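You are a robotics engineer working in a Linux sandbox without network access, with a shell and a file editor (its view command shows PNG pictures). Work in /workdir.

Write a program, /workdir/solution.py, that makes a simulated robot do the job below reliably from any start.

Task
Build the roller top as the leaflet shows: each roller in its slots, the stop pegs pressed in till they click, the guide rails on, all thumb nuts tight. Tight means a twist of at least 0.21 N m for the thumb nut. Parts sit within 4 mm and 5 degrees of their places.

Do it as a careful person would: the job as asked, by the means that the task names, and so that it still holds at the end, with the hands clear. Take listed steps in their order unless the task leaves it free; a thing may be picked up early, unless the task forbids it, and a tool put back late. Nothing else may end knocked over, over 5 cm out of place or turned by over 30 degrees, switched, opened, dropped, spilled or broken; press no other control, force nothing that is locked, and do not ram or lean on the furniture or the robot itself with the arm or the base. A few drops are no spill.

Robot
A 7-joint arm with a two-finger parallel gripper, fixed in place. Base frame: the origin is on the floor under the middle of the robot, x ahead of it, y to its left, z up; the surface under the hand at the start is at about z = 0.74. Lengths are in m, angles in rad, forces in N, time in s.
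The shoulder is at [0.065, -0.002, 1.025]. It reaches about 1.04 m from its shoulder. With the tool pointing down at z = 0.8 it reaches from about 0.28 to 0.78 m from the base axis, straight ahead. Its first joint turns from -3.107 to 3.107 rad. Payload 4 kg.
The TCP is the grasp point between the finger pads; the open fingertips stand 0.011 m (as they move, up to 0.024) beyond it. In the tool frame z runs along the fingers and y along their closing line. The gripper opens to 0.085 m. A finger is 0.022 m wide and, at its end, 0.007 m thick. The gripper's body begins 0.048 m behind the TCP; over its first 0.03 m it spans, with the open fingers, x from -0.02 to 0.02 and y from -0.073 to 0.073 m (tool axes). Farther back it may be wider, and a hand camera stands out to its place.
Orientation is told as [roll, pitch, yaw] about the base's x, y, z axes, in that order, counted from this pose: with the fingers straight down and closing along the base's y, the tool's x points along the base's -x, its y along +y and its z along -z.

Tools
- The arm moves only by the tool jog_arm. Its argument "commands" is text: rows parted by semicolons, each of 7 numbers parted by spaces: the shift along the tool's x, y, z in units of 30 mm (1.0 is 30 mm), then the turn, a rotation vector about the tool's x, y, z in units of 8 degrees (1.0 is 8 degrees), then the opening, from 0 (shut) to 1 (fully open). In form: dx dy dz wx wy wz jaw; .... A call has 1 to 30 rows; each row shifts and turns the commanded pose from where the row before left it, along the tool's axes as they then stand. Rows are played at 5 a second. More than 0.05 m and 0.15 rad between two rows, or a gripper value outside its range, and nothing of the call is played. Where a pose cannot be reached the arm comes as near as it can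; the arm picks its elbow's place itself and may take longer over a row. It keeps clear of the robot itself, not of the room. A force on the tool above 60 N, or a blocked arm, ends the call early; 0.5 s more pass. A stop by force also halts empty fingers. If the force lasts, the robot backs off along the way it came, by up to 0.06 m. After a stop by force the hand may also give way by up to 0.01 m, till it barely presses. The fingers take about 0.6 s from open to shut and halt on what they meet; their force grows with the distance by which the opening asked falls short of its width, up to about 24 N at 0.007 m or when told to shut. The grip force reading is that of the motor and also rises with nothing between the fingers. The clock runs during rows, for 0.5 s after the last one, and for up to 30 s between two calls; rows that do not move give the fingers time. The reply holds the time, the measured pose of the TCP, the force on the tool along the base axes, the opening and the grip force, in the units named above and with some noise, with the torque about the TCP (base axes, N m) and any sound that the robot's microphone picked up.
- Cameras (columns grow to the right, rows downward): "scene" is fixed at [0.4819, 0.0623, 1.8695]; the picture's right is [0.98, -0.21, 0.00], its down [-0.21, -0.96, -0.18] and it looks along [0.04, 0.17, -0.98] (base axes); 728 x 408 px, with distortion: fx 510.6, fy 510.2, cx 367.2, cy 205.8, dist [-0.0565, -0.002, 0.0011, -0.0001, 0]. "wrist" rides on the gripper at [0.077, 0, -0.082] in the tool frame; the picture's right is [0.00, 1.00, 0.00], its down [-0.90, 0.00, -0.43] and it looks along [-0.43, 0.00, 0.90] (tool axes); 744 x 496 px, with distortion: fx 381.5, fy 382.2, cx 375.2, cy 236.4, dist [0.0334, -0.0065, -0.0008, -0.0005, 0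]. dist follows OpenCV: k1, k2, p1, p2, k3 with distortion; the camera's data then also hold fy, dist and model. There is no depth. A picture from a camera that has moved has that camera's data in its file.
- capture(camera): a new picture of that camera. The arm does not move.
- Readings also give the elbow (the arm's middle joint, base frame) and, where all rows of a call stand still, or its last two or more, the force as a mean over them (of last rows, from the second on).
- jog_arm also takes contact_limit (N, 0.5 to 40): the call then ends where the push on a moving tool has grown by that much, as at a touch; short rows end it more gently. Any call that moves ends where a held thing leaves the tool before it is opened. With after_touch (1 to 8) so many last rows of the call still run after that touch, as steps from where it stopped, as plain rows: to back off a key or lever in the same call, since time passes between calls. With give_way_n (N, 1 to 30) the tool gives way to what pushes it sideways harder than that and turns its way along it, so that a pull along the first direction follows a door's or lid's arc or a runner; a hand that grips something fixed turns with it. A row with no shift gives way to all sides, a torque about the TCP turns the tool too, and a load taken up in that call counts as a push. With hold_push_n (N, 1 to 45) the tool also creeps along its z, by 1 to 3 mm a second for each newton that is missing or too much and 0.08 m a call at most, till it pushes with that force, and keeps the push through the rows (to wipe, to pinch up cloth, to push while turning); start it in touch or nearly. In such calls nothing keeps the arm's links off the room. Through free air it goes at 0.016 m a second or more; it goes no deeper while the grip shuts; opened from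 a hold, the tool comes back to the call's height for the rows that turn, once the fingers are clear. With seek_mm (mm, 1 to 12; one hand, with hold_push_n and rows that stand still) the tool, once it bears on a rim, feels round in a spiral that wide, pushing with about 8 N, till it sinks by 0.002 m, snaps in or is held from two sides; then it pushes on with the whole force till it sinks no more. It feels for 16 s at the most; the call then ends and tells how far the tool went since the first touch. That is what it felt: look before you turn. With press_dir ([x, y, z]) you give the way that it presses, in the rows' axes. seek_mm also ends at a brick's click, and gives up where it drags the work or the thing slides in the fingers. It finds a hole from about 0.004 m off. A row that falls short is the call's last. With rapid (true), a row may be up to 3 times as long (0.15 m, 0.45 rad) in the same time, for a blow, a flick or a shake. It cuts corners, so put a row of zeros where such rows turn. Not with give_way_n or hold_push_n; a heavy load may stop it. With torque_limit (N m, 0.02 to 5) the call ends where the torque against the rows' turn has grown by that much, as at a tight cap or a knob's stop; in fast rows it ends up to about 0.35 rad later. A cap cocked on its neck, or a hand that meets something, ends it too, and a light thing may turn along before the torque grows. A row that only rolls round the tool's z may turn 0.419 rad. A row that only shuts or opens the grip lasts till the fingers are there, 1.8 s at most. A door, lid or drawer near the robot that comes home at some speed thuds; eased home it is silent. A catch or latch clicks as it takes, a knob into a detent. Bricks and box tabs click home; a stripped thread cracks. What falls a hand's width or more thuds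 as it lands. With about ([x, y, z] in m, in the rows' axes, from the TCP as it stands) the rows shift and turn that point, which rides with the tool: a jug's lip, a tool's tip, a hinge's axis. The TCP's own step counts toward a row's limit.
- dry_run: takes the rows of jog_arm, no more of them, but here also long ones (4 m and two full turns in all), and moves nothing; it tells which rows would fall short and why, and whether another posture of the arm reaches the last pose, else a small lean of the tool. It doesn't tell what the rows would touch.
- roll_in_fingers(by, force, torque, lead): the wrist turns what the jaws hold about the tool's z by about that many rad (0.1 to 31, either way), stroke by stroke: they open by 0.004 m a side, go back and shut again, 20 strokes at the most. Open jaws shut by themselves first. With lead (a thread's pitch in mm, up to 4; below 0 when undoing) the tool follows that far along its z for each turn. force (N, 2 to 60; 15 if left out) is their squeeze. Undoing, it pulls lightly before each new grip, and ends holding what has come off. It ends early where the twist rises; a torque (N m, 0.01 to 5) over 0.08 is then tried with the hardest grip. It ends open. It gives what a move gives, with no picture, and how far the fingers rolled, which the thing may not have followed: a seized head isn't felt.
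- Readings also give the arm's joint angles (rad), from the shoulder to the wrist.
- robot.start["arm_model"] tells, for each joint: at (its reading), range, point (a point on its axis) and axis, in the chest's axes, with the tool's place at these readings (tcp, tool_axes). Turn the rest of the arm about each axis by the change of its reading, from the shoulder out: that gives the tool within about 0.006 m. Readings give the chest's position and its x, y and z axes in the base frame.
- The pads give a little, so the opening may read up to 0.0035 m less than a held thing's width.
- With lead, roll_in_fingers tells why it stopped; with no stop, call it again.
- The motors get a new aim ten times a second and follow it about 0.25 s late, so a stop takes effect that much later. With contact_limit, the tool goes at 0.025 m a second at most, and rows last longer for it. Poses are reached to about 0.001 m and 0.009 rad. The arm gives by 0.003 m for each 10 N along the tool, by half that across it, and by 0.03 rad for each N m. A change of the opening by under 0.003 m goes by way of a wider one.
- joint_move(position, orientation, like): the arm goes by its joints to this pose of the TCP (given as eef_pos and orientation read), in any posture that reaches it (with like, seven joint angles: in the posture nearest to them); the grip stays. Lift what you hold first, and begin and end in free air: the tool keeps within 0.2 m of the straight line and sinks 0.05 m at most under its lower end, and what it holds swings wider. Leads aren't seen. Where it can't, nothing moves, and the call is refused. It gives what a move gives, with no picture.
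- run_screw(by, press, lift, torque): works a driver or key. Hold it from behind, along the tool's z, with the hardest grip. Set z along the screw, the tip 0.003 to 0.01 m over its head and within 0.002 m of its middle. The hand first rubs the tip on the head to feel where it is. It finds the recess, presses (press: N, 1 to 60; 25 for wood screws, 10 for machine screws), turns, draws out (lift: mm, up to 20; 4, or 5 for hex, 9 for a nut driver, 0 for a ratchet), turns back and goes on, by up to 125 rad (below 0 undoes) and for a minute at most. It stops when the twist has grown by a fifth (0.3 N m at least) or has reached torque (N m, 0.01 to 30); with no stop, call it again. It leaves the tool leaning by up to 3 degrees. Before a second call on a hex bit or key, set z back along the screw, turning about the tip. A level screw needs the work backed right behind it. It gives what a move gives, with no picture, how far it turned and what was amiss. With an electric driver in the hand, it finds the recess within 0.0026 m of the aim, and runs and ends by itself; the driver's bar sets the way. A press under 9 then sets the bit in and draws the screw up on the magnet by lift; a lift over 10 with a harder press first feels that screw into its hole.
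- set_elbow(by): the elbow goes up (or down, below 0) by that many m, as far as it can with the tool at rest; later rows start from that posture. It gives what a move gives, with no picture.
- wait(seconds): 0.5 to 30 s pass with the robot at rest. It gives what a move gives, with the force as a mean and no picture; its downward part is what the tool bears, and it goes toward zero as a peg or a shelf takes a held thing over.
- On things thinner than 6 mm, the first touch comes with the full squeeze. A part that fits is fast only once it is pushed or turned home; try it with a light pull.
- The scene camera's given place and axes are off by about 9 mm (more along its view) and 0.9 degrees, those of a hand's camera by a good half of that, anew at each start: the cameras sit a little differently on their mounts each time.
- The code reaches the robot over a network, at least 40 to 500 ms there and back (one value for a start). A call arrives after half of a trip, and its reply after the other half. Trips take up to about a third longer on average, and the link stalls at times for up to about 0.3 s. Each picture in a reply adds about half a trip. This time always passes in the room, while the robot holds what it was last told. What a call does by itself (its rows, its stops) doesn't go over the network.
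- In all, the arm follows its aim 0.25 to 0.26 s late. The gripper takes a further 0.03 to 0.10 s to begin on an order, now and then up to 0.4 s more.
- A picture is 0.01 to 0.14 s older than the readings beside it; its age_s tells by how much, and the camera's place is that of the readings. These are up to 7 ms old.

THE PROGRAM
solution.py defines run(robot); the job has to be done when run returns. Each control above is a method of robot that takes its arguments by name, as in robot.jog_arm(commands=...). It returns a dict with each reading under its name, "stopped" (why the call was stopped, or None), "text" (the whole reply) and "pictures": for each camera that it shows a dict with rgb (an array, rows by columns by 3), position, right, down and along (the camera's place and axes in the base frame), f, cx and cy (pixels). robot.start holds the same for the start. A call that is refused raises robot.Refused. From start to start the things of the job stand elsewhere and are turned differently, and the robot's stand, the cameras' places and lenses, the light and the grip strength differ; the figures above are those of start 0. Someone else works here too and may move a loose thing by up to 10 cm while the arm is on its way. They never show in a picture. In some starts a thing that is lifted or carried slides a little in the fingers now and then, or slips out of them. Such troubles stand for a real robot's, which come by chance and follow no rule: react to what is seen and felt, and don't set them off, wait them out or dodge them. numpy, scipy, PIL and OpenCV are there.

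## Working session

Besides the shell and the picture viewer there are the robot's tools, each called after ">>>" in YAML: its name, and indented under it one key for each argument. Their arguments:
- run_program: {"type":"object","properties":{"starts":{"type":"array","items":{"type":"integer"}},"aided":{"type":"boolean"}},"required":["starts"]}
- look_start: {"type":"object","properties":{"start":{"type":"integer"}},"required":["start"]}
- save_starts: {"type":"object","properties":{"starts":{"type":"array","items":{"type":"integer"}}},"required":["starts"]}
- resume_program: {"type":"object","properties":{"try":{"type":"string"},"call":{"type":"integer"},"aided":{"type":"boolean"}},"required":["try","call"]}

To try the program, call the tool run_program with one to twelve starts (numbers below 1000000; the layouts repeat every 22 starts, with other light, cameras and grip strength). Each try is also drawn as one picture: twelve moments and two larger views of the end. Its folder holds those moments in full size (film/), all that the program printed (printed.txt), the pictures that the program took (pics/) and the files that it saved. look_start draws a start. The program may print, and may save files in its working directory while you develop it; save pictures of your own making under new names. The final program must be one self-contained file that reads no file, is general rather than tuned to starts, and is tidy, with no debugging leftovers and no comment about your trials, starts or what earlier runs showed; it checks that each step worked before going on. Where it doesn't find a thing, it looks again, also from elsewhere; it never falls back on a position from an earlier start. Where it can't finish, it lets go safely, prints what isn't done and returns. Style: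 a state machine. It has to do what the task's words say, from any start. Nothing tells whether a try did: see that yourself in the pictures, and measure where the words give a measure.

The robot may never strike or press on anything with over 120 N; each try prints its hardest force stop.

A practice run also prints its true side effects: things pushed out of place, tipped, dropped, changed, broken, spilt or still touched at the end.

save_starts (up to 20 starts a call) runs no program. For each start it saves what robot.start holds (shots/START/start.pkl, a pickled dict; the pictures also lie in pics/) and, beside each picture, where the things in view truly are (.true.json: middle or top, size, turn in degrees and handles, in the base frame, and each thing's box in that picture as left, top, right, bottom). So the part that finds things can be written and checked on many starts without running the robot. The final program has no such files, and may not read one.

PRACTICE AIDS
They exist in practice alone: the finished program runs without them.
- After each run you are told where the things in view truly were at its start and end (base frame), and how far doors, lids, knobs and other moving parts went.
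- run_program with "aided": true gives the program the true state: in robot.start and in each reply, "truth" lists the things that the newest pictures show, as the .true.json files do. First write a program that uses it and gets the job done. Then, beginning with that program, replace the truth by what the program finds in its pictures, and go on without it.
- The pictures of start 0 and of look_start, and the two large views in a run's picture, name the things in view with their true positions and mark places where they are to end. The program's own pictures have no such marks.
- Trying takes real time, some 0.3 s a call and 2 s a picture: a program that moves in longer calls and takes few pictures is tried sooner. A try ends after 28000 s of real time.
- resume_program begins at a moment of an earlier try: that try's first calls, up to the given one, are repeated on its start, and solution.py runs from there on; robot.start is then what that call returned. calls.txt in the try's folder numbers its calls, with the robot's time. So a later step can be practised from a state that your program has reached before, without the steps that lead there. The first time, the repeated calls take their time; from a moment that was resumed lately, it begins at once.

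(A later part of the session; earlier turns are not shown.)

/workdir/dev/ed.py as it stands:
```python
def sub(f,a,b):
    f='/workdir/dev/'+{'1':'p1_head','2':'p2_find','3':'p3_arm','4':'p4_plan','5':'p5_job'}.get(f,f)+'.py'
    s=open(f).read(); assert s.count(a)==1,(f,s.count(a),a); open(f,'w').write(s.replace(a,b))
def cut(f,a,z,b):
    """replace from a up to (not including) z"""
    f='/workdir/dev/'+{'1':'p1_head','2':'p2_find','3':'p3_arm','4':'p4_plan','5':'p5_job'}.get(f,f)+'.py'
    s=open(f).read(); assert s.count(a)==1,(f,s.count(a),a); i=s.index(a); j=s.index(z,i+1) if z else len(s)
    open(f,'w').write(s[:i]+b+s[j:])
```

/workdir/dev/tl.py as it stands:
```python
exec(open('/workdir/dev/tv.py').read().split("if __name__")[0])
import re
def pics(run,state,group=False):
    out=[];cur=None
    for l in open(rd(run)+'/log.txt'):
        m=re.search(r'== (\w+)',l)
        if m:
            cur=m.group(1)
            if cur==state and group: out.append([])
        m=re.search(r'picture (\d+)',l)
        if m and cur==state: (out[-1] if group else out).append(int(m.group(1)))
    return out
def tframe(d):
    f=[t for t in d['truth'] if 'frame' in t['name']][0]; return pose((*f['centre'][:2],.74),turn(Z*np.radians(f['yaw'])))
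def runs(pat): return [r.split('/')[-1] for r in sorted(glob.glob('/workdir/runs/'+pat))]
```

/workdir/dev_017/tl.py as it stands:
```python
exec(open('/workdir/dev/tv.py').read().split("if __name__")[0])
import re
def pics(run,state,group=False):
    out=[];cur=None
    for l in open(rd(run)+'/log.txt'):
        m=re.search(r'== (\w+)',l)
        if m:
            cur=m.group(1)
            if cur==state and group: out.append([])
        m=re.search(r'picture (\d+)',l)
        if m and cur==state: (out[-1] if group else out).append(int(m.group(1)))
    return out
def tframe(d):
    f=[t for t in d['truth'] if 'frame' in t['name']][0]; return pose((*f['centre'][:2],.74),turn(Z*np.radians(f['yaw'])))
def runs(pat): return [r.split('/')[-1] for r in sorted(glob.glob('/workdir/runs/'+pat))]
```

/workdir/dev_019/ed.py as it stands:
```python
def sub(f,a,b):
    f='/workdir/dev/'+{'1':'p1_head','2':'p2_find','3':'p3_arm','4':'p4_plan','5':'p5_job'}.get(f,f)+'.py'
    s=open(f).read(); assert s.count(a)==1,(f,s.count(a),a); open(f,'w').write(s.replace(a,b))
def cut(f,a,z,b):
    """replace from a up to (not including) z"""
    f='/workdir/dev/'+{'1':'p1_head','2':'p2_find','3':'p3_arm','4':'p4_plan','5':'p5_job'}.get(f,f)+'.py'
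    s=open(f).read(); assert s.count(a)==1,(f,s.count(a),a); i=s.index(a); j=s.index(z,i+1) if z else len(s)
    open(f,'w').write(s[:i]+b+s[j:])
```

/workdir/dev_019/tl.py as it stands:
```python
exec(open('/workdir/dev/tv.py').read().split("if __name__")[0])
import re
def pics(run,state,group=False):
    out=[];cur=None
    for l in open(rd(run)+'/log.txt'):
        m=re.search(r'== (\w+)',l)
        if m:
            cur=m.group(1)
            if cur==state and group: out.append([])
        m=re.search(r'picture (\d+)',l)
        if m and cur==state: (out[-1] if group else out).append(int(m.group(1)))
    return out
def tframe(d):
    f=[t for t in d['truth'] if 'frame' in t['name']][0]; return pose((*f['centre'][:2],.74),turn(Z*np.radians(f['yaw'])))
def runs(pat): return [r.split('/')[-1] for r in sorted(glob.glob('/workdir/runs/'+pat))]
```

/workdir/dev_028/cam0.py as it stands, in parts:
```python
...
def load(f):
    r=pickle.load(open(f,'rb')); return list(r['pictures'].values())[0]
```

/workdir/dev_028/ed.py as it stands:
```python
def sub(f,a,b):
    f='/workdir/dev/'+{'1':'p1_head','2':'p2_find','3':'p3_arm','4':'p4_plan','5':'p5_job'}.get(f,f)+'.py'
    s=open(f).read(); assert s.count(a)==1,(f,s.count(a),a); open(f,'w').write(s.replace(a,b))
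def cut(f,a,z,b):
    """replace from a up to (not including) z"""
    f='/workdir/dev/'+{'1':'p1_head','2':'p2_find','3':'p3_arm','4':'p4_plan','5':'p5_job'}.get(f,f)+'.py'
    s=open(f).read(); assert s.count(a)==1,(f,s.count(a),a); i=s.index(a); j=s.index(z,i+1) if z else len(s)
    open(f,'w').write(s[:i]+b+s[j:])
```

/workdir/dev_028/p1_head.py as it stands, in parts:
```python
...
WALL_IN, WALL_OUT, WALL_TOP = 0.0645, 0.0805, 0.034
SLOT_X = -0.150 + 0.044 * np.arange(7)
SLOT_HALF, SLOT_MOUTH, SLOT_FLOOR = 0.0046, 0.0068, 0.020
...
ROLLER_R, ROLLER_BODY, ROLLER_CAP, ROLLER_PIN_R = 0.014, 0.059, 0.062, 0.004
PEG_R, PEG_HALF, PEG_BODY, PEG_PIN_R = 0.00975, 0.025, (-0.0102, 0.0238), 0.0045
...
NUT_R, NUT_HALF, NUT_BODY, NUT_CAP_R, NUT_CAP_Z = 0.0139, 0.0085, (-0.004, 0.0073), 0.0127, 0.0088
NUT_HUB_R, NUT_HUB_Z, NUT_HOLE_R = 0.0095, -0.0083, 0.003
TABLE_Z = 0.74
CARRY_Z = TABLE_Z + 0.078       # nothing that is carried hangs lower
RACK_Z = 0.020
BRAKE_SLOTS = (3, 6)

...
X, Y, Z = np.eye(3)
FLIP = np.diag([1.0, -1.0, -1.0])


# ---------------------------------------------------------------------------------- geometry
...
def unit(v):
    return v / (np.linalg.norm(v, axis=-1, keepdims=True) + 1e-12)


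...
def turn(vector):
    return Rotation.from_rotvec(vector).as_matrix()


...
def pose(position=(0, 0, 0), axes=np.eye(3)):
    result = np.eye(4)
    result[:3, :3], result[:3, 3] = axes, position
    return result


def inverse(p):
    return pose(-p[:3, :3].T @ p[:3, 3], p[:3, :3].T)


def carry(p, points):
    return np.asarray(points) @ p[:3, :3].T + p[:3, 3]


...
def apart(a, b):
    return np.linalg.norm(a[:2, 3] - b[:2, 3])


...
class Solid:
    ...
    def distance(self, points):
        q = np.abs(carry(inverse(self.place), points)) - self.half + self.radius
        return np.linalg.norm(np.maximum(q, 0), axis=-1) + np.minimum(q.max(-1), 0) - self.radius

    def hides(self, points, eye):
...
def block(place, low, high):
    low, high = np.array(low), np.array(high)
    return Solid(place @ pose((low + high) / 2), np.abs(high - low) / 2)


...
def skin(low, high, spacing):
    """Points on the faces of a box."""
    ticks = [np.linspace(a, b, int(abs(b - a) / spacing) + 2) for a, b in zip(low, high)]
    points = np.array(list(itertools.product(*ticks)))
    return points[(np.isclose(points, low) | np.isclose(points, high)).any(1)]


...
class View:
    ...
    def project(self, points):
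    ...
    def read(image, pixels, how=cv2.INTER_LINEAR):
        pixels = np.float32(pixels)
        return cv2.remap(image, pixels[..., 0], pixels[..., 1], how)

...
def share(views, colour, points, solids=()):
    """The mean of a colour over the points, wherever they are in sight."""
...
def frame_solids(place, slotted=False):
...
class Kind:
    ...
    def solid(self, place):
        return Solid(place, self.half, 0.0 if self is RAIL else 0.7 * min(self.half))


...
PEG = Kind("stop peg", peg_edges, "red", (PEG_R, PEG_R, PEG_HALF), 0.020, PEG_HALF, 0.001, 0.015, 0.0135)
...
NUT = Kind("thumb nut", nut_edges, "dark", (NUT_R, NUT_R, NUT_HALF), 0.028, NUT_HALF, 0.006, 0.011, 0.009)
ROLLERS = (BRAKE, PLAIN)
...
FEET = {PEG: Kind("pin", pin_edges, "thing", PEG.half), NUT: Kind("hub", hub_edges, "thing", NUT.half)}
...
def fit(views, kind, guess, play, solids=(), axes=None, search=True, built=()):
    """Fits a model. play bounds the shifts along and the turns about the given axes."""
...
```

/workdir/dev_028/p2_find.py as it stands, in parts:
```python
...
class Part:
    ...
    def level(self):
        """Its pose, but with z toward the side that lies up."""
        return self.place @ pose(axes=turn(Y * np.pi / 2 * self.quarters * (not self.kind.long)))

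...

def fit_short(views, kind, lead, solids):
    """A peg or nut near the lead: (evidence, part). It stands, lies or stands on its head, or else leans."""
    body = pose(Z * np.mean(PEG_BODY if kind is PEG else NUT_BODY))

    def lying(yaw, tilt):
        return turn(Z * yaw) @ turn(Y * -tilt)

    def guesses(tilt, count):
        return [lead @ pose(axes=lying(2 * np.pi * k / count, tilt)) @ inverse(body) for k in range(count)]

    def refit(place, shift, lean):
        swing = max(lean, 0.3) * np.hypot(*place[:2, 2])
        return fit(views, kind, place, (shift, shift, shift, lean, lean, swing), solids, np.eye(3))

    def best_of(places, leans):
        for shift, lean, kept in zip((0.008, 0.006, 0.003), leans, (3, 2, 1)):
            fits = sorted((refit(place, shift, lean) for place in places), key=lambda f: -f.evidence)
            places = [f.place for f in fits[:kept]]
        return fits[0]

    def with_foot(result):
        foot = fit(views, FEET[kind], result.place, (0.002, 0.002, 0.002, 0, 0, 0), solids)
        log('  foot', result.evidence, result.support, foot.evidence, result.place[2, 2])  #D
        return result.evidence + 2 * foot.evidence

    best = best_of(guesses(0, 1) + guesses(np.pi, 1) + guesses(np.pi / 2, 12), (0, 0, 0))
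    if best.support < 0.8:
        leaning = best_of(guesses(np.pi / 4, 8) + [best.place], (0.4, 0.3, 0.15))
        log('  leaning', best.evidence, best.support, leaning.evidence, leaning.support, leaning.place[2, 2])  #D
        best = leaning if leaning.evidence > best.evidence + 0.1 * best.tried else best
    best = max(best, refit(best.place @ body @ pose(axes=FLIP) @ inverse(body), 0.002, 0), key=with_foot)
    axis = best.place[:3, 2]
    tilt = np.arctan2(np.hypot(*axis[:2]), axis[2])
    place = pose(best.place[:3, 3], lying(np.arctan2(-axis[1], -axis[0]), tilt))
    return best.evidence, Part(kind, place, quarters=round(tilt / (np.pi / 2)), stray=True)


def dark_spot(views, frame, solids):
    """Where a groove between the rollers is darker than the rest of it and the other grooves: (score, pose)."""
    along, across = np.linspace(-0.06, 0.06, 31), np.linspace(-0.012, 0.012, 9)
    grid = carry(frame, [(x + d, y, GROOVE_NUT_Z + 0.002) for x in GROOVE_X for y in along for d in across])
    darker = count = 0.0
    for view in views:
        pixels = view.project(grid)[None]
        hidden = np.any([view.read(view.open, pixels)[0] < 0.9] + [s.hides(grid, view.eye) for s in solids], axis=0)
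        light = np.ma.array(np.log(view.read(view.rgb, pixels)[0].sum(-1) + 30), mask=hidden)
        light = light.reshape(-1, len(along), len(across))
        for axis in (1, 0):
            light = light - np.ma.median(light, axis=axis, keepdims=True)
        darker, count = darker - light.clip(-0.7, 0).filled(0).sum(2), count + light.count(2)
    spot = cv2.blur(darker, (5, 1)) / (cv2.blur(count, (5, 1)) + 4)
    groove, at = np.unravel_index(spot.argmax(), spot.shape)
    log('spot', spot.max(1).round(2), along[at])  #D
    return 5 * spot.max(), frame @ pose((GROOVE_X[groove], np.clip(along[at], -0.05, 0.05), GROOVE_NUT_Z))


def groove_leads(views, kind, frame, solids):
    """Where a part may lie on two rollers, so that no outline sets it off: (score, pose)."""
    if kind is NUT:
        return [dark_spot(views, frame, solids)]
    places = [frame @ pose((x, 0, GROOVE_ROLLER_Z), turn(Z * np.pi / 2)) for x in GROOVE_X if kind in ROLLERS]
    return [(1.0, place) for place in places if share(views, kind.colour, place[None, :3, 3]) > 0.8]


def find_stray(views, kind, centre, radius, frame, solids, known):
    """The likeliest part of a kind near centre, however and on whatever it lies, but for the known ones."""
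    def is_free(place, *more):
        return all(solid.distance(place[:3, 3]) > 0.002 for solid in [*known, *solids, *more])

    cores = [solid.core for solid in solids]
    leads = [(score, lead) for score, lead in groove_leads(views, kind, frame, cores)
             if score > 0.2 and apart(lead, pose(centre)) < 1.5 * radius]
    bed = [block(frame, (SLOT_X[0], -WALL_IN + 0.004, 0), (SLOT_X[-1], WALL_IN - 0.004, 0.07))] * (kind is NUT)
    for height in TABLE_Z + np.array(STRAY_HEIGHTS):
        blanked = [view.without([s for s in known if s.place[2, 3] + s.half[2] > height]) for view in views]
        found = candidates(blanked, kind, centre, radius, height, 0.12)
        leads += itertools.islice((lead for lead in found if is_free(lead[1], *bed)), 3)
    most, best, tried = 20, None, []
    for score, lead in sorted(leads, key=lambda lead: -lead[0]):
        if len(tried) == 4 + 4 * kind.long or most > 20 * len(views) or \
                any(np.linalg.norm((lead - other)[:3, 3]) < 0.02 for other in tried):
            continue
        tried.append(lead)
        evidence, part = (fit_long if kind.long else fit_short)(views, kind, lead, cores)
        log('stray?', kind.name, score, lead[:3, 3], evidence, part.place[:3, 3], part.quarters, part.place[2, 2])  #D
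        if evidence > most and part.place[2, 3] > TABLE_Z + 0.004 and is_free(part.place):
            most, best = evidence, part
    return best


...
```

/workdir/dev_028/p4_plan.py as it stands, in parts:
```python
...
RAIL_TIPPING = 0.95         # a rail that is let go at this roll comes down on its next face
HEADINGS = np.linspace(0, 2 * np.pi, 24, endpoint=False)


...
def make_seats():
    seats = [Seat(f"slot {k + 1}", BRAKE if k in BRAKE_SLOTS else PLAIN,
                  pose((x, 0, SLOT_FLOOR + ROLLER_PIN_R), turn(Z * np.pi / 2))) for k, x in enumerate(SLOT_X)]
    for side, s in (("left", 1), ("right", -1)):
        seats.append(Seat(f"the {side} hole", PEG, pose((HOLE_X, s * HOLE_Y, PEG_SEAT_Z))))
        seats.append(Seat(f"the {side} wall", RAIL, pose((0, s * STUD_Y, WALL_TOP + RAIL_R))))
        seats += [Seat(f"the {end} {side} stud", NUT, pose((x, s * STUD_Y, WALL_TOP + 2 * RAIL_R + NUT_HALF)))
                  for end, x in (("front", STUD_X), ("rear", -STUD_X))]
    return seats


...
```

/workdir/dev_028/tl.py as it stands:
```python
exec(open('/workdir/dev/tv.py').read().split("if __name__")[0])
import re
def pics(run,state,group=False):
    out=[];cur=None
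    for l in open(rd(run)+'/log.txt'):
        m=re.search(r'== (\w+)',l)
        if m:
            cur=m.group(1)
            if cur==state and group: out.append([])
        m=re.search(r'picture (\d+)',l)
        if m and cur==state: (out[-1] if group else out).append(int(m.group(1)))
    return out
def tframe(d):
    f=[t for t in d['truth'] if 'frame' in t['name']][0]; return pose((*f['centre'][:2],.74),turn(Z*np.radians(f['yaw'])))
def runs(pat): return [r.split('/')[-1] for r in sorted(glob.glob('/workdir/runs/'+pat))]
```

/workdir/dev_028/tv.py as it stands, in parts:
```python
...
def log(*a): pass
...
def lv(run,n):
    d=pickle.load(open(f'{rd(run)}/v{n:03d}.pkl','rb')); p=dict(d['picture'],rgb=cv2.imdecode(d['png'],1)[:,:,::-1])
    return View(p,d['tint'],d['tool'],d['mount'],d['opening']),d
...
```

```bash
cd /workdir; python3 - <<'E'
exec(open('dev/ed.py').read())
cut('2','def dark_spot','def groove_leads','''def odd_spot(views, frame, solids):
    """Where in a groove a nut would hide what looks unlike the rest of the rollers' length: (score, pose)."""
    along = np.linspace(-0.055, 0.055, 37)
    arc = [ROLLER_R * turn(Y * angle) @ Z + Z * (SLOT_FLOOR + ROLLER_PIN_R) for angle in np.linspace(-1.5, 1.5, 13)]
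    points = carry(frame, [point + (x, y, 0) for x in SLOT_X for point in arc for y in along])
    spots = carry(frame, [(x, y, GROOVE_NUT_Z) for x in GROOVE_X for y in along[2:-2]])
    solids = [solid for solid in solids if solid.distance(points).min() > 0]
    total = count = 0.0
    for view in views:
        pixels = view.project(points)[None]
        hidden = np.any([view.read(view.open, pixels)[0] < 0.9] + [s.hides(points, view.eye) for s in solids], axis=0)
        light = np.ma.array(np.log(view.read(view.rgb, pixels)[0].sum(-1) + 30), mask=hidden).reshape(-1, len(along))
        odd = np.abs(light - np.ma.median(light, axis=1, keepdims=True)).clip(0, 0.7).filled(0).ravel()
        covered = 1.0 * (np.linalg.norm(np.cross(spots[:, None] - view.eye, unit(points - view.eye)), axis=2) < NUT_R)
        total, count = total + covered @ odd, count + covered @ ~hidden
    score = 2 * total / (count + 20)
    log('spot', score.reshape(6, -1).max(1).round(2), carry(inverse(frame), spots[score.argmax()]))  #D
    return score.max(), pose(spots[score.argmax()], frame[:3, :3])


''')
sub('2','dark_spot(views, frame, solids)]','odd_spot(views, frame, solids)]')
E
cat > dev/t23.py <<'E'
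exec(open('/workdir/dev/tl.py').read())
C=pickle.load(open('/workdir/dev/cases.pkl','rb')); S=make_seats()
for i,c in enumerate(C):
    if c['kind']!='thumb nut': continue
    frame=c['frame']; l=carry(inverse(frame),np.array(c['true']['centre']))
    if np.linalg.norm(l[:2])>0.25: continue
    views=[lv(c['run'],n)[0] for n in c['ns']]; seated=[S[k] for k in c['seated']]
    solids=[s.core for s in frame_solids(frame)+[s.kind.solid(frame@s.local) for s in seated]]
    t0=time.time(); sc,p=odd_spot(views,frame,solids)
    g=abs(l[1])<.055 and -.15<l[0]<.12
    print(i,len(views),'%.2f'%sc,('G %s'%((p[:3,3]-c['true']['centre'])@frame[:3,:3]*1e3).round(1)) if g else '',carry(inverse(frame),p[:3,3]).round(3),'%.2fs'%(time.time()-t0))
E
python3 dev/t23.py
```

```text
41 3 0.26  [-0.08 -0.05  0.04] 0.10s
42 3 0.32  [-0.08 -0.05  0.04] 0.08s
44 3 0.30  [0.05 0.05 0.04] 0.08s
46 3 0.78 G [-2.3  1.   2. ] [0.   0.   0.04] 0.07s
47 3 0.53  [ 0.   -0.    0.04] 0.07s
48 3 0.51  [0.   0.   0.04] 0.07s
50 3 0.84 G [-4.1 -9.7  0. ] [-0.08 -0.05  0.04] 0.07s
52 3 0.67 G [-1.7 -1.5  0. ] [-0.08  0.    0.04] 0.08s
58 3 0.82  [-0.04 -0.02  0.04] 0.07s
59 3 0.93  [ 0.09 -0.01  0.04] 0.07s
65 3 0.80 G [-41.2 -86.3   2. ] [-0.08 -0.05  0.04] 0.07s
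67 3 0.72  [-0.04  0.04  0.04] 0.07s
68 3 0.82  [-0.04 -0.05  0.04] 0.07s
81 3 0.92  [0.09 0.01 0.04] 0.07s
82 3 0.80  [-0.04  0.01  0.04] 0.07s
88 3 0.24  [0.05 0.05 0.04] 0.08s
90 3 0.31  [-0.04  0.05  0.04] 0.08s
94 3 0.34  [ 0.   -0.05  0.04] 0.08s
95 6 0.31  [ 0.09 -0.05  0.04] 0.15s
117 3 0.25  [ 0.05 -0.05  0.04] 0.07s
118 6 0.25  [ 0.05 -0.05  0.04] 0.17s
146 3 0.57  [-0.13  0.05  0.04] 0.08s
147 6 0.58  [-0.13  0.05  0.04] 0.15s
159 3 0.29  [-0.08 -0.05  0.04] 0.07s
160 6 0.40  [-0.08 -0.05  0.04] 0.15s
161 3 0.29  [ 0.09 -0.05  0.04] 0.07s
162 6 0.26  [ 0.   -0.05  0.04] 0.15s
194 3 0.18  [-0.04 -0.05  0.04] 0.08s
195 6 0.24  [ 0.   -0.05  0.04] 0.16s
211 3 0.79 G [ 1.  -1.3  0. ] [-0.13  0.05  0.04] 0.07s
212 6 0.62 G [ 0.1 -2.6  0. ] [-0.13  0.05  0.04] 0.15s
237 3 0.22  [-0.04  0.05  0.04] 0.07s
238 6 0.29  [-0.04  0.05  0.04] 0.14s
239 3 0.70 G [1.1 1.7 0. ] [-0.08  0.02  0.04] 0.07s
240 6 0.56 G [0.7 2.  0. ] [-0.08  0.02  0.04] 0.15s
251 3 0.29  [-0.08 -0.05  0.04] 0.07s
252 6 0.34  [-0.08 -0.05  0.04] 0.13s
268 3 0.62 G [-1.   6.9 -1. ] [-0.04  0.04  0.04] 0.07s
269 6 0.62 G [-1.5  3.8 -1. ] [-0.04  0.04  0.04] 0.13s
274 3 0.14  [-0.08  0.05  0.04] 0.07s
275 6 0.14  [-0.08  0.05  0.04] 0.14s
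```

```bash
cd /workdir; python3 - <<'E'
exec(open('dev/ed.py').read())
sub('2','if score > 0.2 and apart','if score > 0.45 and apart')
E
python3 dev/t21.py 46,50,52,211,212,239,240,268,269 v p 2>&1 | cut -c1-170
```

```text
     spot [0.12 0.21 0.17 0.78 0.2  0.16] [0.   0.   0.04]
       leaning 31.5 0.7889908256880734 58.5 0.8095238095238095 0.8086139545644133
       foot 58.5 0.8095238095238095 0.0 0.8086139545644133
       foot 47.0 0.8790322580645161 36.0 -0.8086139545658139
     stray? thumb nut 0.7795438013929229 [0.55 0.38 0.78] 47.0 [0.55 0.37 0.78] 2 -0.8086139545658138
       leaning -1.0 0.4791666666666667 4.0 0.5833333333333334 0.6023682396527558
       foot 4.0 0.5833333333333334 -13.0 0.6023682396527558
       foot 4.0 0.5833333333333334 -3.0 -0.6023682396531223
     stray? thumb nut 0.5045525 [0.42 0.14 0.78] 4.0 [0.42 0.14 0.77] 1 -0.6023682396531226
       leaning 1.0 0.5208333333333334 1.0 0.5208333333333334 0.7379636266433911
       foot 1.0 0.5208333333333334 -19.0 -5.559799666213067e-10
       foot 1.0 0.5208333333333334 -10.0 5.571214370094329e-10
     stray? thumb nut 0.498164 [0.43 0.16 0.8 ] 1.0 [0.42 0.16 0.81] 1 5.571214600763597e-10
       leaning 3.0 0.5340909090909091 11.5 0.6716417910447762 0.11382850850896564
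       foot 3.0 0.5340909090909091 1.5 2.039078238940615e-08
       foot -3.0 0.4745762711864407 -18.0 -2.0408989256447805e-08
     stray? thumb nut 0.42994314 [0.68 0.33 0.78] 3.0 [0.68 0.33 0.77] 1 2.0390782506929384e-08
 46 9163 thumb nut n3 off  63 z 0.035 tilt 135 | err [-0.5 -0.4  1.6] tilt 144 q 2 4.0s 
     spot [0.22 0.84 0.24 0.23 0.23 0.22] [-0.08 -0.05  0.04]
       leaning 16.5 0.6259541984732825 27.0 0.6588235294117647 0.6032441210159989
       foot 16.5 0.6259541984732825 4.5 -2.1731809021424445e-09
       foot 2.0 0.5114942528735632 6.5 2.155342592237851e-09
     stray? thumb nut 0.8412386690829433 [0.43 0.42 0.78] 16.5 [0.42 0.42 0.77] 1 -2.1731808019787024e-09
       leaning -1.5 0.48314606741573035 -16.5 0.35135135135135137 0.4356051508452895
       foot -1.5 0.48314606741573035 -12.0 2.4521968925114945e-08
       foot -6.0 0.44 0.0 -2.6025840244890446e-08
     stray? thumb nut 0.44042894 [0.6  0.29 0.78] -6.0 [0.6  0.28 0.76] 1 -2.6025840371701747e-08
       leaning 1.0 0.5217391304347826 2.0 0.5416666666666666 0.005128020311146573
       foot 1.0 0.5217391304347826 -10.0 -9.010977015599488e-10
       foot 1.0 0.5217391304347826 -19.0 9.019714627806128e-10
     stray? thumb nut 0.41363996 [0.41 0.19 0.8 ] 1.0 [0.41 0.18 0.8 ] 1 -9.010978629930833e-10
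       leaning 12.0 0.7222222222222222 4.5 0.5652173913043478 0.419162230385452
       foot 12.0 0.7222222222222222 0.0 -1.5201478046914918e-07
       foot 8.5 0.6491228070175439 -2.0 1.5114032000571023e-07
     stray? thumb nut 0.3940769 [0.67 0.38 0.76] 12.0 [0.67 0.37 0.75] 1 -1.5201478054116535e-07
 50 9164 thumb nut n3 off 108 z 0.037 tilt  66 NONE BAD 4.2
     spot [0.21 0.67 0.25 0.25 0.25 0.2 ] [-0.08  0.    0.04]
       foot 37.0 0.8245614035087719 -12.0 -1.0000000000000002
       foot 13.5 0.5754189944134078 0.0 1.0000000000000002
     stray? thumb nut 0.6718432426452636 [0.45 0.46 0.78] 13.5 [0.45 0.46 0.78] 0 1.0
       leaning 6.5 0.7096774193548387 4.5 0.6666666666666666 0.021879664376403703
       foot 6.5 0.7096774193548387 -2.5 7.518197987647328e-09
       foot -7.5 0.3880597014925373 3.5 -3.827722800718549e-08
     stray? thumb nut 0.48959255 [0.6  0.29 0.78] 6.5 [0.62 0.28 0.77] 1 7.518197897571355e-09
       leaning -4.0 0.4473684210526316 -2.5 0.4675324675324675 -0.2827765634829273
       foot -4.0 0.4473684210526316 -5.0 3.354765684520128e-08
       foot -8.5 0.41237113402061853 4.5 -3.4006579942078934e-08
     stray? thumb nut 0.40097752 [0.37 0.56 0.8 ] -8.5 [0.37 0.56 0.79] 1 -3.400657999641509e-08
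       leaning 2.5 0.5274725274725275 3.5 0.5384615384615384 0.7065464793518174
       foot 2.5 0.5274725274725275 0.0 2.2050115302633926e-08
       foot 2.0 0.5217391304347826 -10.5 -1.9665654757383e-08
     stray? thumb nut 0.35114715 [0.66 0.37 0.78] 2.5 [0.66 0.39 0.77] 1 2.205011534472945e-08
 52 9164 thumb nut n3 off  87 z 0.037 tilt  34 NONE BAD 4.1
     spot [0.79 0.23 0.19 0.18 0.21 0.17] [-0.13  0.05  0.04]
       leaning 17.5 0.6356589147286822 35.5 0.6983240223463687 0.8921991960759235
       foot 35.5 0.6983240223463687 0.0 0.8921991960759235
       foot 28.0 0.78 -36.0 -0.8921991958042306
     stray? thumb nut 0.7875963059085155 [0.5  0.48 0.78] 35.5 [0.5  0.48 0.77] 0 0.8921991960759237
       leaning 3.0 0.5238095238095238 8.0 0.5645161290322581 -0.09463273999564287
       foot 3.0 0.5238095238095238 0.0 -8.70206540824056e-08
       foot -5.0 0.4657534246575342 -3.5 8.702960782239956e-08
     stray? thumb nut 0.4493682 [0.67 0.56 0.8 ] 3.0 [0.66 0.56 0.81] 1 -8.702065423804584e-08
       leaning 5.0 0.543859649122807 24.0 0.7105263157894737 0.6121345934343116
       foot 24.0 0.7105263157894737 11.5 0.6121345934343116
       foot 25.0 0.7192982456140351 3.0 -0.6121345934474374
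     stray? thumb nut 0.44838652 [0.7  0.54 0.79] 24.0 [0.7  0.54 0.79] 1 0.6121345934343116
       leaning -8.0 0.4166666666666667 -10.0 0.3958333333333333 -0.029377356651541484
       foot -8.0 0.4166666666666667 -4.0 -6.096158176153692e-10
       foot -24.0 0.32608695652173914 -0.5 6.145767298340544e-10
     stray? thumb nut 0.44150785 [0.68 0.62 0.8 ] -8.0 [0.68 0.62 0.8 ] 1 -6.09615913305106e-10
211 2196 thumb nut n3 off  45 z 0.037 tilt  32 | err [-0.4 -1.1 -3. ] tilt 27 q 0 4.7s 
     spot [0.62 0.18 0.23 0.25 0.21 0.17] [-0.13  0.05  0.04]
       leaning 28.5 0.7394957983193278 31.0 0.6987179487179487 0.8537540931240636
       foot 28.5 0.7394957983193278 -24.0 -1.0
       foot 1.5 0.5081967213114754 0.0 1.0
     stray? thumb nut 0.615058457744973 [0.5  0.48 0.78] 1.5 [0.51 0.48 0.78] 0 0.9999999999999999
212 2196 thumb nut n6 off 236 z 0.037 tilt  32 NONE BAD 3.2
     spot [0.23 0.7  0.22 0.22 0.21 0.23] [-0.08  0.02  0.04]
       leaning 32.0 0.7666666666666667 55.5 0.7707317073170732 0.818496729540728
       foot 55.5 0.7707317073170732 0.0 0.818496729540728
       foot 45.0 0.8214285714285714 -36.0 -0.8184967295410762
     stray? thumb nut 0.7005680839001145 [0.58 0.39 0.78] 55.5 [0.58 0.39 0.78] 0 0.8184967295407282
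       leaning 17.5 0.7464788732394366 16.0 0.7222222222222222 0.9972226584915248
       foot 17.5 0.7464788732394366 -2.0 1.0000000000000002
       foot 9.5 0.6862745098039216 -12.0 -1.0000000000000002
     stray? thumb nut 0.5293497 [0.84 0.51 0.8 ] 17.5 [0.84 0.51 0.8 ] 0 0.9999999999999999
       leaning 19.0 0.69 21.5 0.7171717171717171 -0.036987901506378484
       foot 19.0 0.69 -5.0 -1.8338737351715177e-08
       foot 19.5 0.696969696969697 0.0 1.784598922822113e-08
     stray? thumb nut 0.40781757 [0.77 0.28 0.78] 19.5 [0.77 0.29 0.76] 1 1.7845989130904627e-08
       leaning 4.0 0.5327868852459017 1.5 0.5130434782608696 -0.9909167515612335
       foot 4.0 0.5327868852459017 -22.0 -0.9999999999999998
       foot -5.5 0.46994535519125685 0.0 0.9999999999999999
     stray? thumb nut 0.3787805 [0.79 0.26 0.79] -5.5 [0.79 0.27 0.77] 0 0.9999999999999999
239 2198 thumb nut n3 off  89 z 0.037 tilt  33 | err [-0.3 -0.   0.7] tilt 35 q 0 4.7s 
     spot [0.26 0.56 0.19 0.19 0.2  0.22] [-0.08  0.02  0.04]
       leaning 27.5 0.7619047619047619 40.0 0.8174603174603174 0.7413201077123667
       foot 40.0 0.8174603174603174 0.0 0.7413201077123667
       foot 27.0 0.8552631578947368 -24.0 -0.7413201077145267
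     stray? thumb nut 0.555338974069492 [0.58 0.39 0.78] 40.0 [0.58 0.39 0.78] 0 0.7413201077123667
240 2198 thumb nut n6 off 331 z 0.037 tilt  33 | err [ 1.1 -1.7  1.7] tilt 42 q 0 2.8s 
     spot [0.22 0.2  0.62 0.2  0.18 0.16] [-0.04  0.04  0.04]
       foot 60.0 0.8225806451612904 0.0 1.0
       foot 28.0 0.7372881355932204 -36.0 -1.0
     stray? thumb nut 0.6230756197561765 [0.63 0.38 0.78] 60.0 [0.62 0.37 0.78] 0 1.0
       leaning 7.0 0.5636363636363636 6.5 0.5585585585585585 -0.9967477465306703
       foot 7.0 0.5636363636363636 -15.0 -1.0000000000000004
       foot -6.0 0.46511627906976744 0.0 1.0000000000000004
     stray? thumb nut 0.43866685 [0.8  0.26 0.78] -6.0 [0.79 0.27 0.77] 0 1.0000000000000002
       leaning 12.5 0.5714285714285714 17.5 0.6277372262773723 0.7438565973049764
       foot 12.5 0.5714285714285714 -2.0 -5.953007777785837e-08
       foot 3.5 0.5289256198347108 0.0 5.1620218313087476e-08
     stray? thumb nut 0.38516822 [0.85 0.42 0.8 ] 12.5 [0.84 0.42 0.81] 1 -5.95300776451424e-08
       leaning -6.5 0.4496124031007752 -6.0 0.45384615384615384 -0.11299169615068522
       foot -6.5 0.4496124031007752 -24.0 1.9155512169009278e-08
       foot -14.0 0.4066666666666667 4.5 -1.9147247160126962e-08
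     stray? thumb nut 0.3705249 [0.78 0.27 0.8 ] -14.0 [0.78 0.27 0.79] 1 -1.9147247010131707e-08
268 2220 thumb nut n3 off  46 z 0.038 tilt   4 | err [-1.4  0.4 -1.8] tilt 0 q 0 4.6s 
     spot [0.15 0.17 0.62 0.21 0.22 0.19] [-0.04  0.04  0.04]
       foot 58.0 0.8186813186813187 0.0 1.0
       foot 30.0 0.7727272727272727 -29.0 -1.0
     stray? thumb nut 0.6190528874927097 [0.63 0.37 0.78] 58.0 [0.62 0.37 0.78] 0 1.0
269 2220 thumb nut n6 off 317 z 0.038 tilt   4 | err [-1.5  0.5 -0.7] tilt 0 q 0 2.4s 
```

View /workdir/dev/v/a.png

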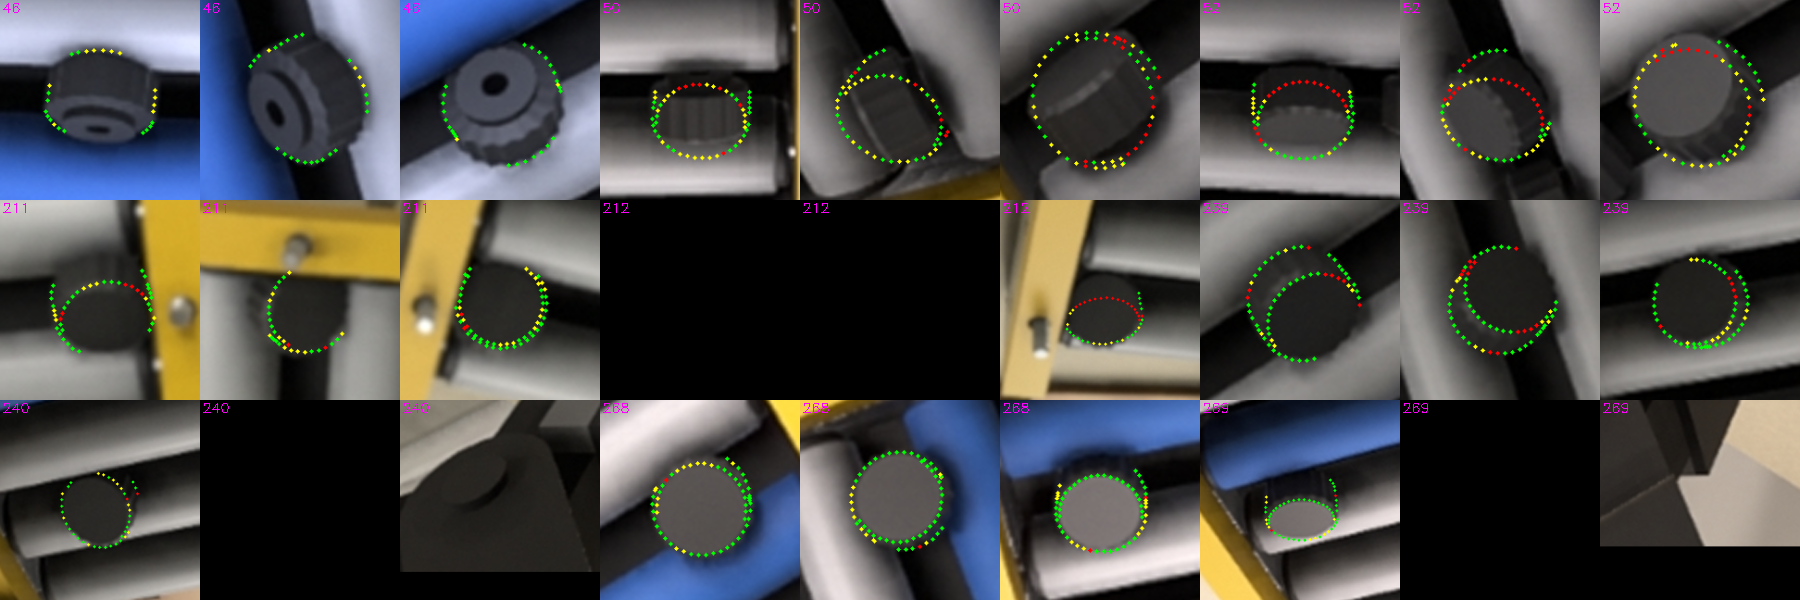

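```bash
cd /workdir; python3 - <<'E'
exec(open('dev/ed.py').read())
cut('2','def fit_short','def odd_spot','''def lying(yaw, tilt):
    return turn(Z * yaw) @ turn(Y * -tilt)


def short_part(kind, place):
    """A peg or nut at that pose, spun about its axis till its y is level."""
    axis = place[:3, 2]
    tilt = np.arctan2(np.hypot(*axis[:2]), axis[2])
    place = pose(place[:3, 3], lying(np.arctan2(-axis[1], -axis[0]), tilt))
    return Part(kind, place, quarters=round(tilt / (np.pi / 2)), stray=True)


def with_foot(views, kind, result, solids):
    """The evidence for a peg or nut, counting that for its lower end."""
    foot = fit(views, FEET[kind], result.place, (0.002, 0.002, 0.002, 0, 0, 0), solids)
    log('  foot', result.evidence, result.support, foot.evidence, result.place[2, 2])  #D
    return result.evidence + 2 * foot.evidence


def fit_short(views, kind, lead, solids):
    """A peg or nut near the lead: (evidence, part). It stands, lies or stands on its head, or else leans."""
    body = pose(Z * np.mean(PEG_BODY if kind is PEG else NUT_BODY))

    def guesses(tilt, count):
        return [lead @ pose(axes=lying(2 * np.pi * k / count, tilt)) @ inverse(body) for k in range(count)]

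    def refit(place, shift, lean):
        swing = max(lean, 0.3) * np.hypot(*place[:2, 2])
        return fit(views, kind, place, (shift, shift, shift, lean, lean, swing), solids, np.eye(3))

    def best_of(places, leans):
        for shift, lean, kept in zip((0.008, 0.006, 0.003), leans, (3, 2, 1)):
            fits = sorted((refit(place, shift, lean) for place in places), key=lambda f: -f.evidence)
            places = [f.place for f in fits[:kept]]
        return fits[0]

    best = best_of(guesses(0, 1) + guesses(np.pi, 1) + guesses(np.pi / 2, 12), (0, 0, 0))
    if best.support < 0.8:
        leaning = best_of(guesses(np.pi / 4, 8) + [best.place], (0.4, 0.3, 0.15))
        log('  leaning', best.evidence, best.support, leaning.evidence, leaning.support, leaning.place[2, 2])  #D
        best = leaning if leaning.evidence > best.evidence + 0.1 * best.tried else best
    flipped = refit(best.place @ body @ pose(axes=FLIP) @ inverse(body), 0.002, 0)
    best = max(best, flipped, key=lambda f: with_foot(views, kind, f, solids))
    return best.evidence, short_part(kind, best.place)


def fit_in_groove(views, lead, solids):
    """A nut near the lead, tilted about the groove and as low as the two rollers let it lie."""
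    outline = np.vstack([skin((-NUT_R, 0, NUT_BODY[0]), (NUT_R, 0, NUT_BODY[1]), 0.002),
                         skin((-NUT_HUB_R, 0, NUT_HUB_Z), (NUT_HUB_R, 0, NUT_CAP_Z), 0.002)])
    shifts, fits = np.linspace(-0.008, 0.008, 33), []
    for tilt in HEADINGS:
        x, _, z = turn(Y * tilt) @ outline.T
        rise = ROLLER_R ** 2 - (np.abs(x + shifts[:, None]) - (GROOVE_X[0] - SLOT_X[0])) ** 2
        heights = ROLLER_Z - GROOVE_NUT_Z + np.where(rise > 0, np.sqrt(np.abs(rise)) - z, 0).max(1)
        guess = lead @ pose((shifts[heights.argmin()], 0, heights.min()), turn(Y * tilt))
        fits.append(fit(views, NUT, guess, (0.0015, 0.012, 0.001, 0.1, 0.13, 0.1), solids, lead[:3, :3]))
    best = max(sorted(fits, key=lambda f: -f.evidence)[:8], key=lambda f: with_foot(views, NUT, f, solids))
    log('groove', best.evidence, best.support)  #D
    return short_part(NUT, best.place) if best.support > 0.58 else None


''')
cut('2','def groove_leads','    for height in TABLE_Z + np.array(STRAY','''def find_stray(views, kind, centre, radius, frame, solids, known):
    """The likeliest part of a kind near centre, however and on whatever it lies, but for the known ones."""
    def is_free(place, *more):
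        return all(solid.distance(place[:3, 3]) > 0.002 for solid in [*known, *solids, *more])

    # No outline sets off what lies in a groove between two rollers.
    cores, leads, bed = [solid.core for solid in solids], [], []
    if kind is NUT:
        score, spot = odd_spot(views, frame, cores)
        nut = fit_in_groove(views, spot, cores) if score > 0.45 else None
        if nut is not None:
            return nut
        bed = [block(frame, (SLOT_X[0], -WALL_IN + 0.004, 0), (SLOT_X[-1], WALL_IN - 0.004, 0.07))] * (score < 0.45)
    elif kind in ROLLERS:
        grooves = [frame @ pose((x, 0, GROOVE_ROLLER_Z), turn(Z * np.pi / 2)) for x in GROOVE_X]
        leads = [(1.0, place) for place in grooves
                 if apart(place, pose(centre)) < 1.5 * radius and share(views, kind.colour, place[None, :3, 3]) > 0.8]
''')
sub('2',' * (score < 0.45)',' * int(score < 0.45)')
sub('2','Z * (SLOT_FLOOR + ROLLER_PIN_R) for','Z * ROLLER_Z for')
sub('4','pose((x, 0, SLOT_FLOOR + ROLLER_PIN_R), turn','pose((x, 0, ROLLER_Z), turn')
sub('4','HEADINGS = np.linspace(0, 2 * np.pi, 24, endpoint=False)\n','')
sub('1','FLIP = np.diag([1.0, -1.0, -1.0])\n','FLIP = np.diag([1.0, -1.0, -1.0])\nHEADINGS = np.linspace(0, 2 * np.pi, 24, endpoint=False)\n')
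sub('1','RACK_Z = 0.020\n','RACK_Z, ROLLER_Z = 0.020, SLOT_FLOOR + ROLLER_PIN_R\n')
E
python3 dev/t21.py 46,50,52,65,211,212,239,240,268,269,146,147 v p 2>&1 | cut -c1-170 | grep -v 'foot\|leaning\|stray?'
```

```text
     spot [0.12 0.21 0.17 0.78 0.2  0.16] [0.   0.   0.04]
     groove 54.0 0.9090909090909091
 46 9163 thumb nut n3 off  63 z 0.035 tilt 135 | err [-0.4 -0.4  2.3] tilt 142 q 2 1.2s 
     spot [0.22 0.84 0.24 0.23 0.23 0.22] [-0.08 -0.05  0.04]
     groove 27.5 0.6687116564417178
 50 9164 thumb nut n3 off 108 z 0.037 tilt  66 | err [-0.3  0.3  0.7] tilt 62 q 1 1.2s 
     spot [0.21 0.67 0.25 0.25 0.25 0.2 ] [-0.08  0.    0.04]
     groove 60.0 0.7884615384615384
 52 9164 thumb nut n3 off  87 z 0.037 tilt  34 | err [-0.3 -0.1  0.1] tilt 24 q 0 1.1s 
     spot [0.77 0.8  0.66 0.76 0.62 0.54] [-0.08 -0.05  0.04]
     groove -35.0 0.30337078651685395
 65 9166 thumb nut n3 off  37 z 0.035 tilt 127 NONE BAD 4.9
     spot [0.79 0.23 0.19 0.18 0.21 0.17] [-0.13  0.05  0.04]
     groove 25.0 0.6344086021505376
211 2196 thumb nut n3 off  45 z 0.037 tilt  32 | err [-2.9  2.   0.5] tilt 46 q 1 1.2s BAD
     spot [0.62 0.18 0.23 0.25 0.21 0.17] [-0.13  0.05  0.04]
     groove 34.5 0.7116564417177914
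212 2196 thumb nut n6 off 236 z 0.037 tilt  32 | err [-1.   1.5  0.3] tilt 42 q 0 1.7s 
     spot [0.23 0.7  0.22 0.22 0.21 0.23] [-0.08  0.02  0.04]
     groove 55.5 0.7846153846153846
239 2198 thumb nut n3 off  89 z 0.037 tilt  33 | err [-0.5  0.5  0.3] tilt 37 q 0 1.2s 
     spot [0.26 0.56 0.19 0.19 0.2  0.22] [-0.08  0.02  0.04]
     groove 36.0 0.8
240 2198 thumb nut n6 off 331 z 0.037 tilt  33 | err [ 0.4 -0.4  0.5] tilt 37 q 0 1.5s 
     spot [0.22 0.2  0.62 0.2  0.18 0.16] [-0.04  0.04  0.04]
     groove 65.5 0.8133971291866029
268 2220 thumb nut n3 off  46 z 0.038 tilt   4 | err [-0.5 -0.6  1.1] tilt 6 q 0 1.1s 
     spot [0.15 0.17 0.62 0.21 0.22 0.19] [-0.04  0.04  0.04]
     groove 75.0 0.8640776699029126
269 2220 thumb nut n6 off 317 z 0.038 tilt   4 | err [-0.3 -0.5  0.4] tilt 4 q 0 1.6s 
     spot [0.57 0.54 0.51 0.42 0.37 0.3 ] [-0.13  0.05  0.04]
     groove 2.0 0.510752688172043
146 1191 thumb nut n3 off   8 z 0.064 tilt   0 | err [ 0.1 -0.   0.9] tilt 0 q 0 1.8s 
     spot [0.58 0.53 0.52 0.37 0.33 0.32] [-0.13  0.05  0.04]
     groove -34.0 0.38666666666666666
147 1191 thumb nut n6 off  13 z 0.064 tilt   0 | err [ 0.  -0.3  0.5] tilt 0 q 0 3.3s 
```

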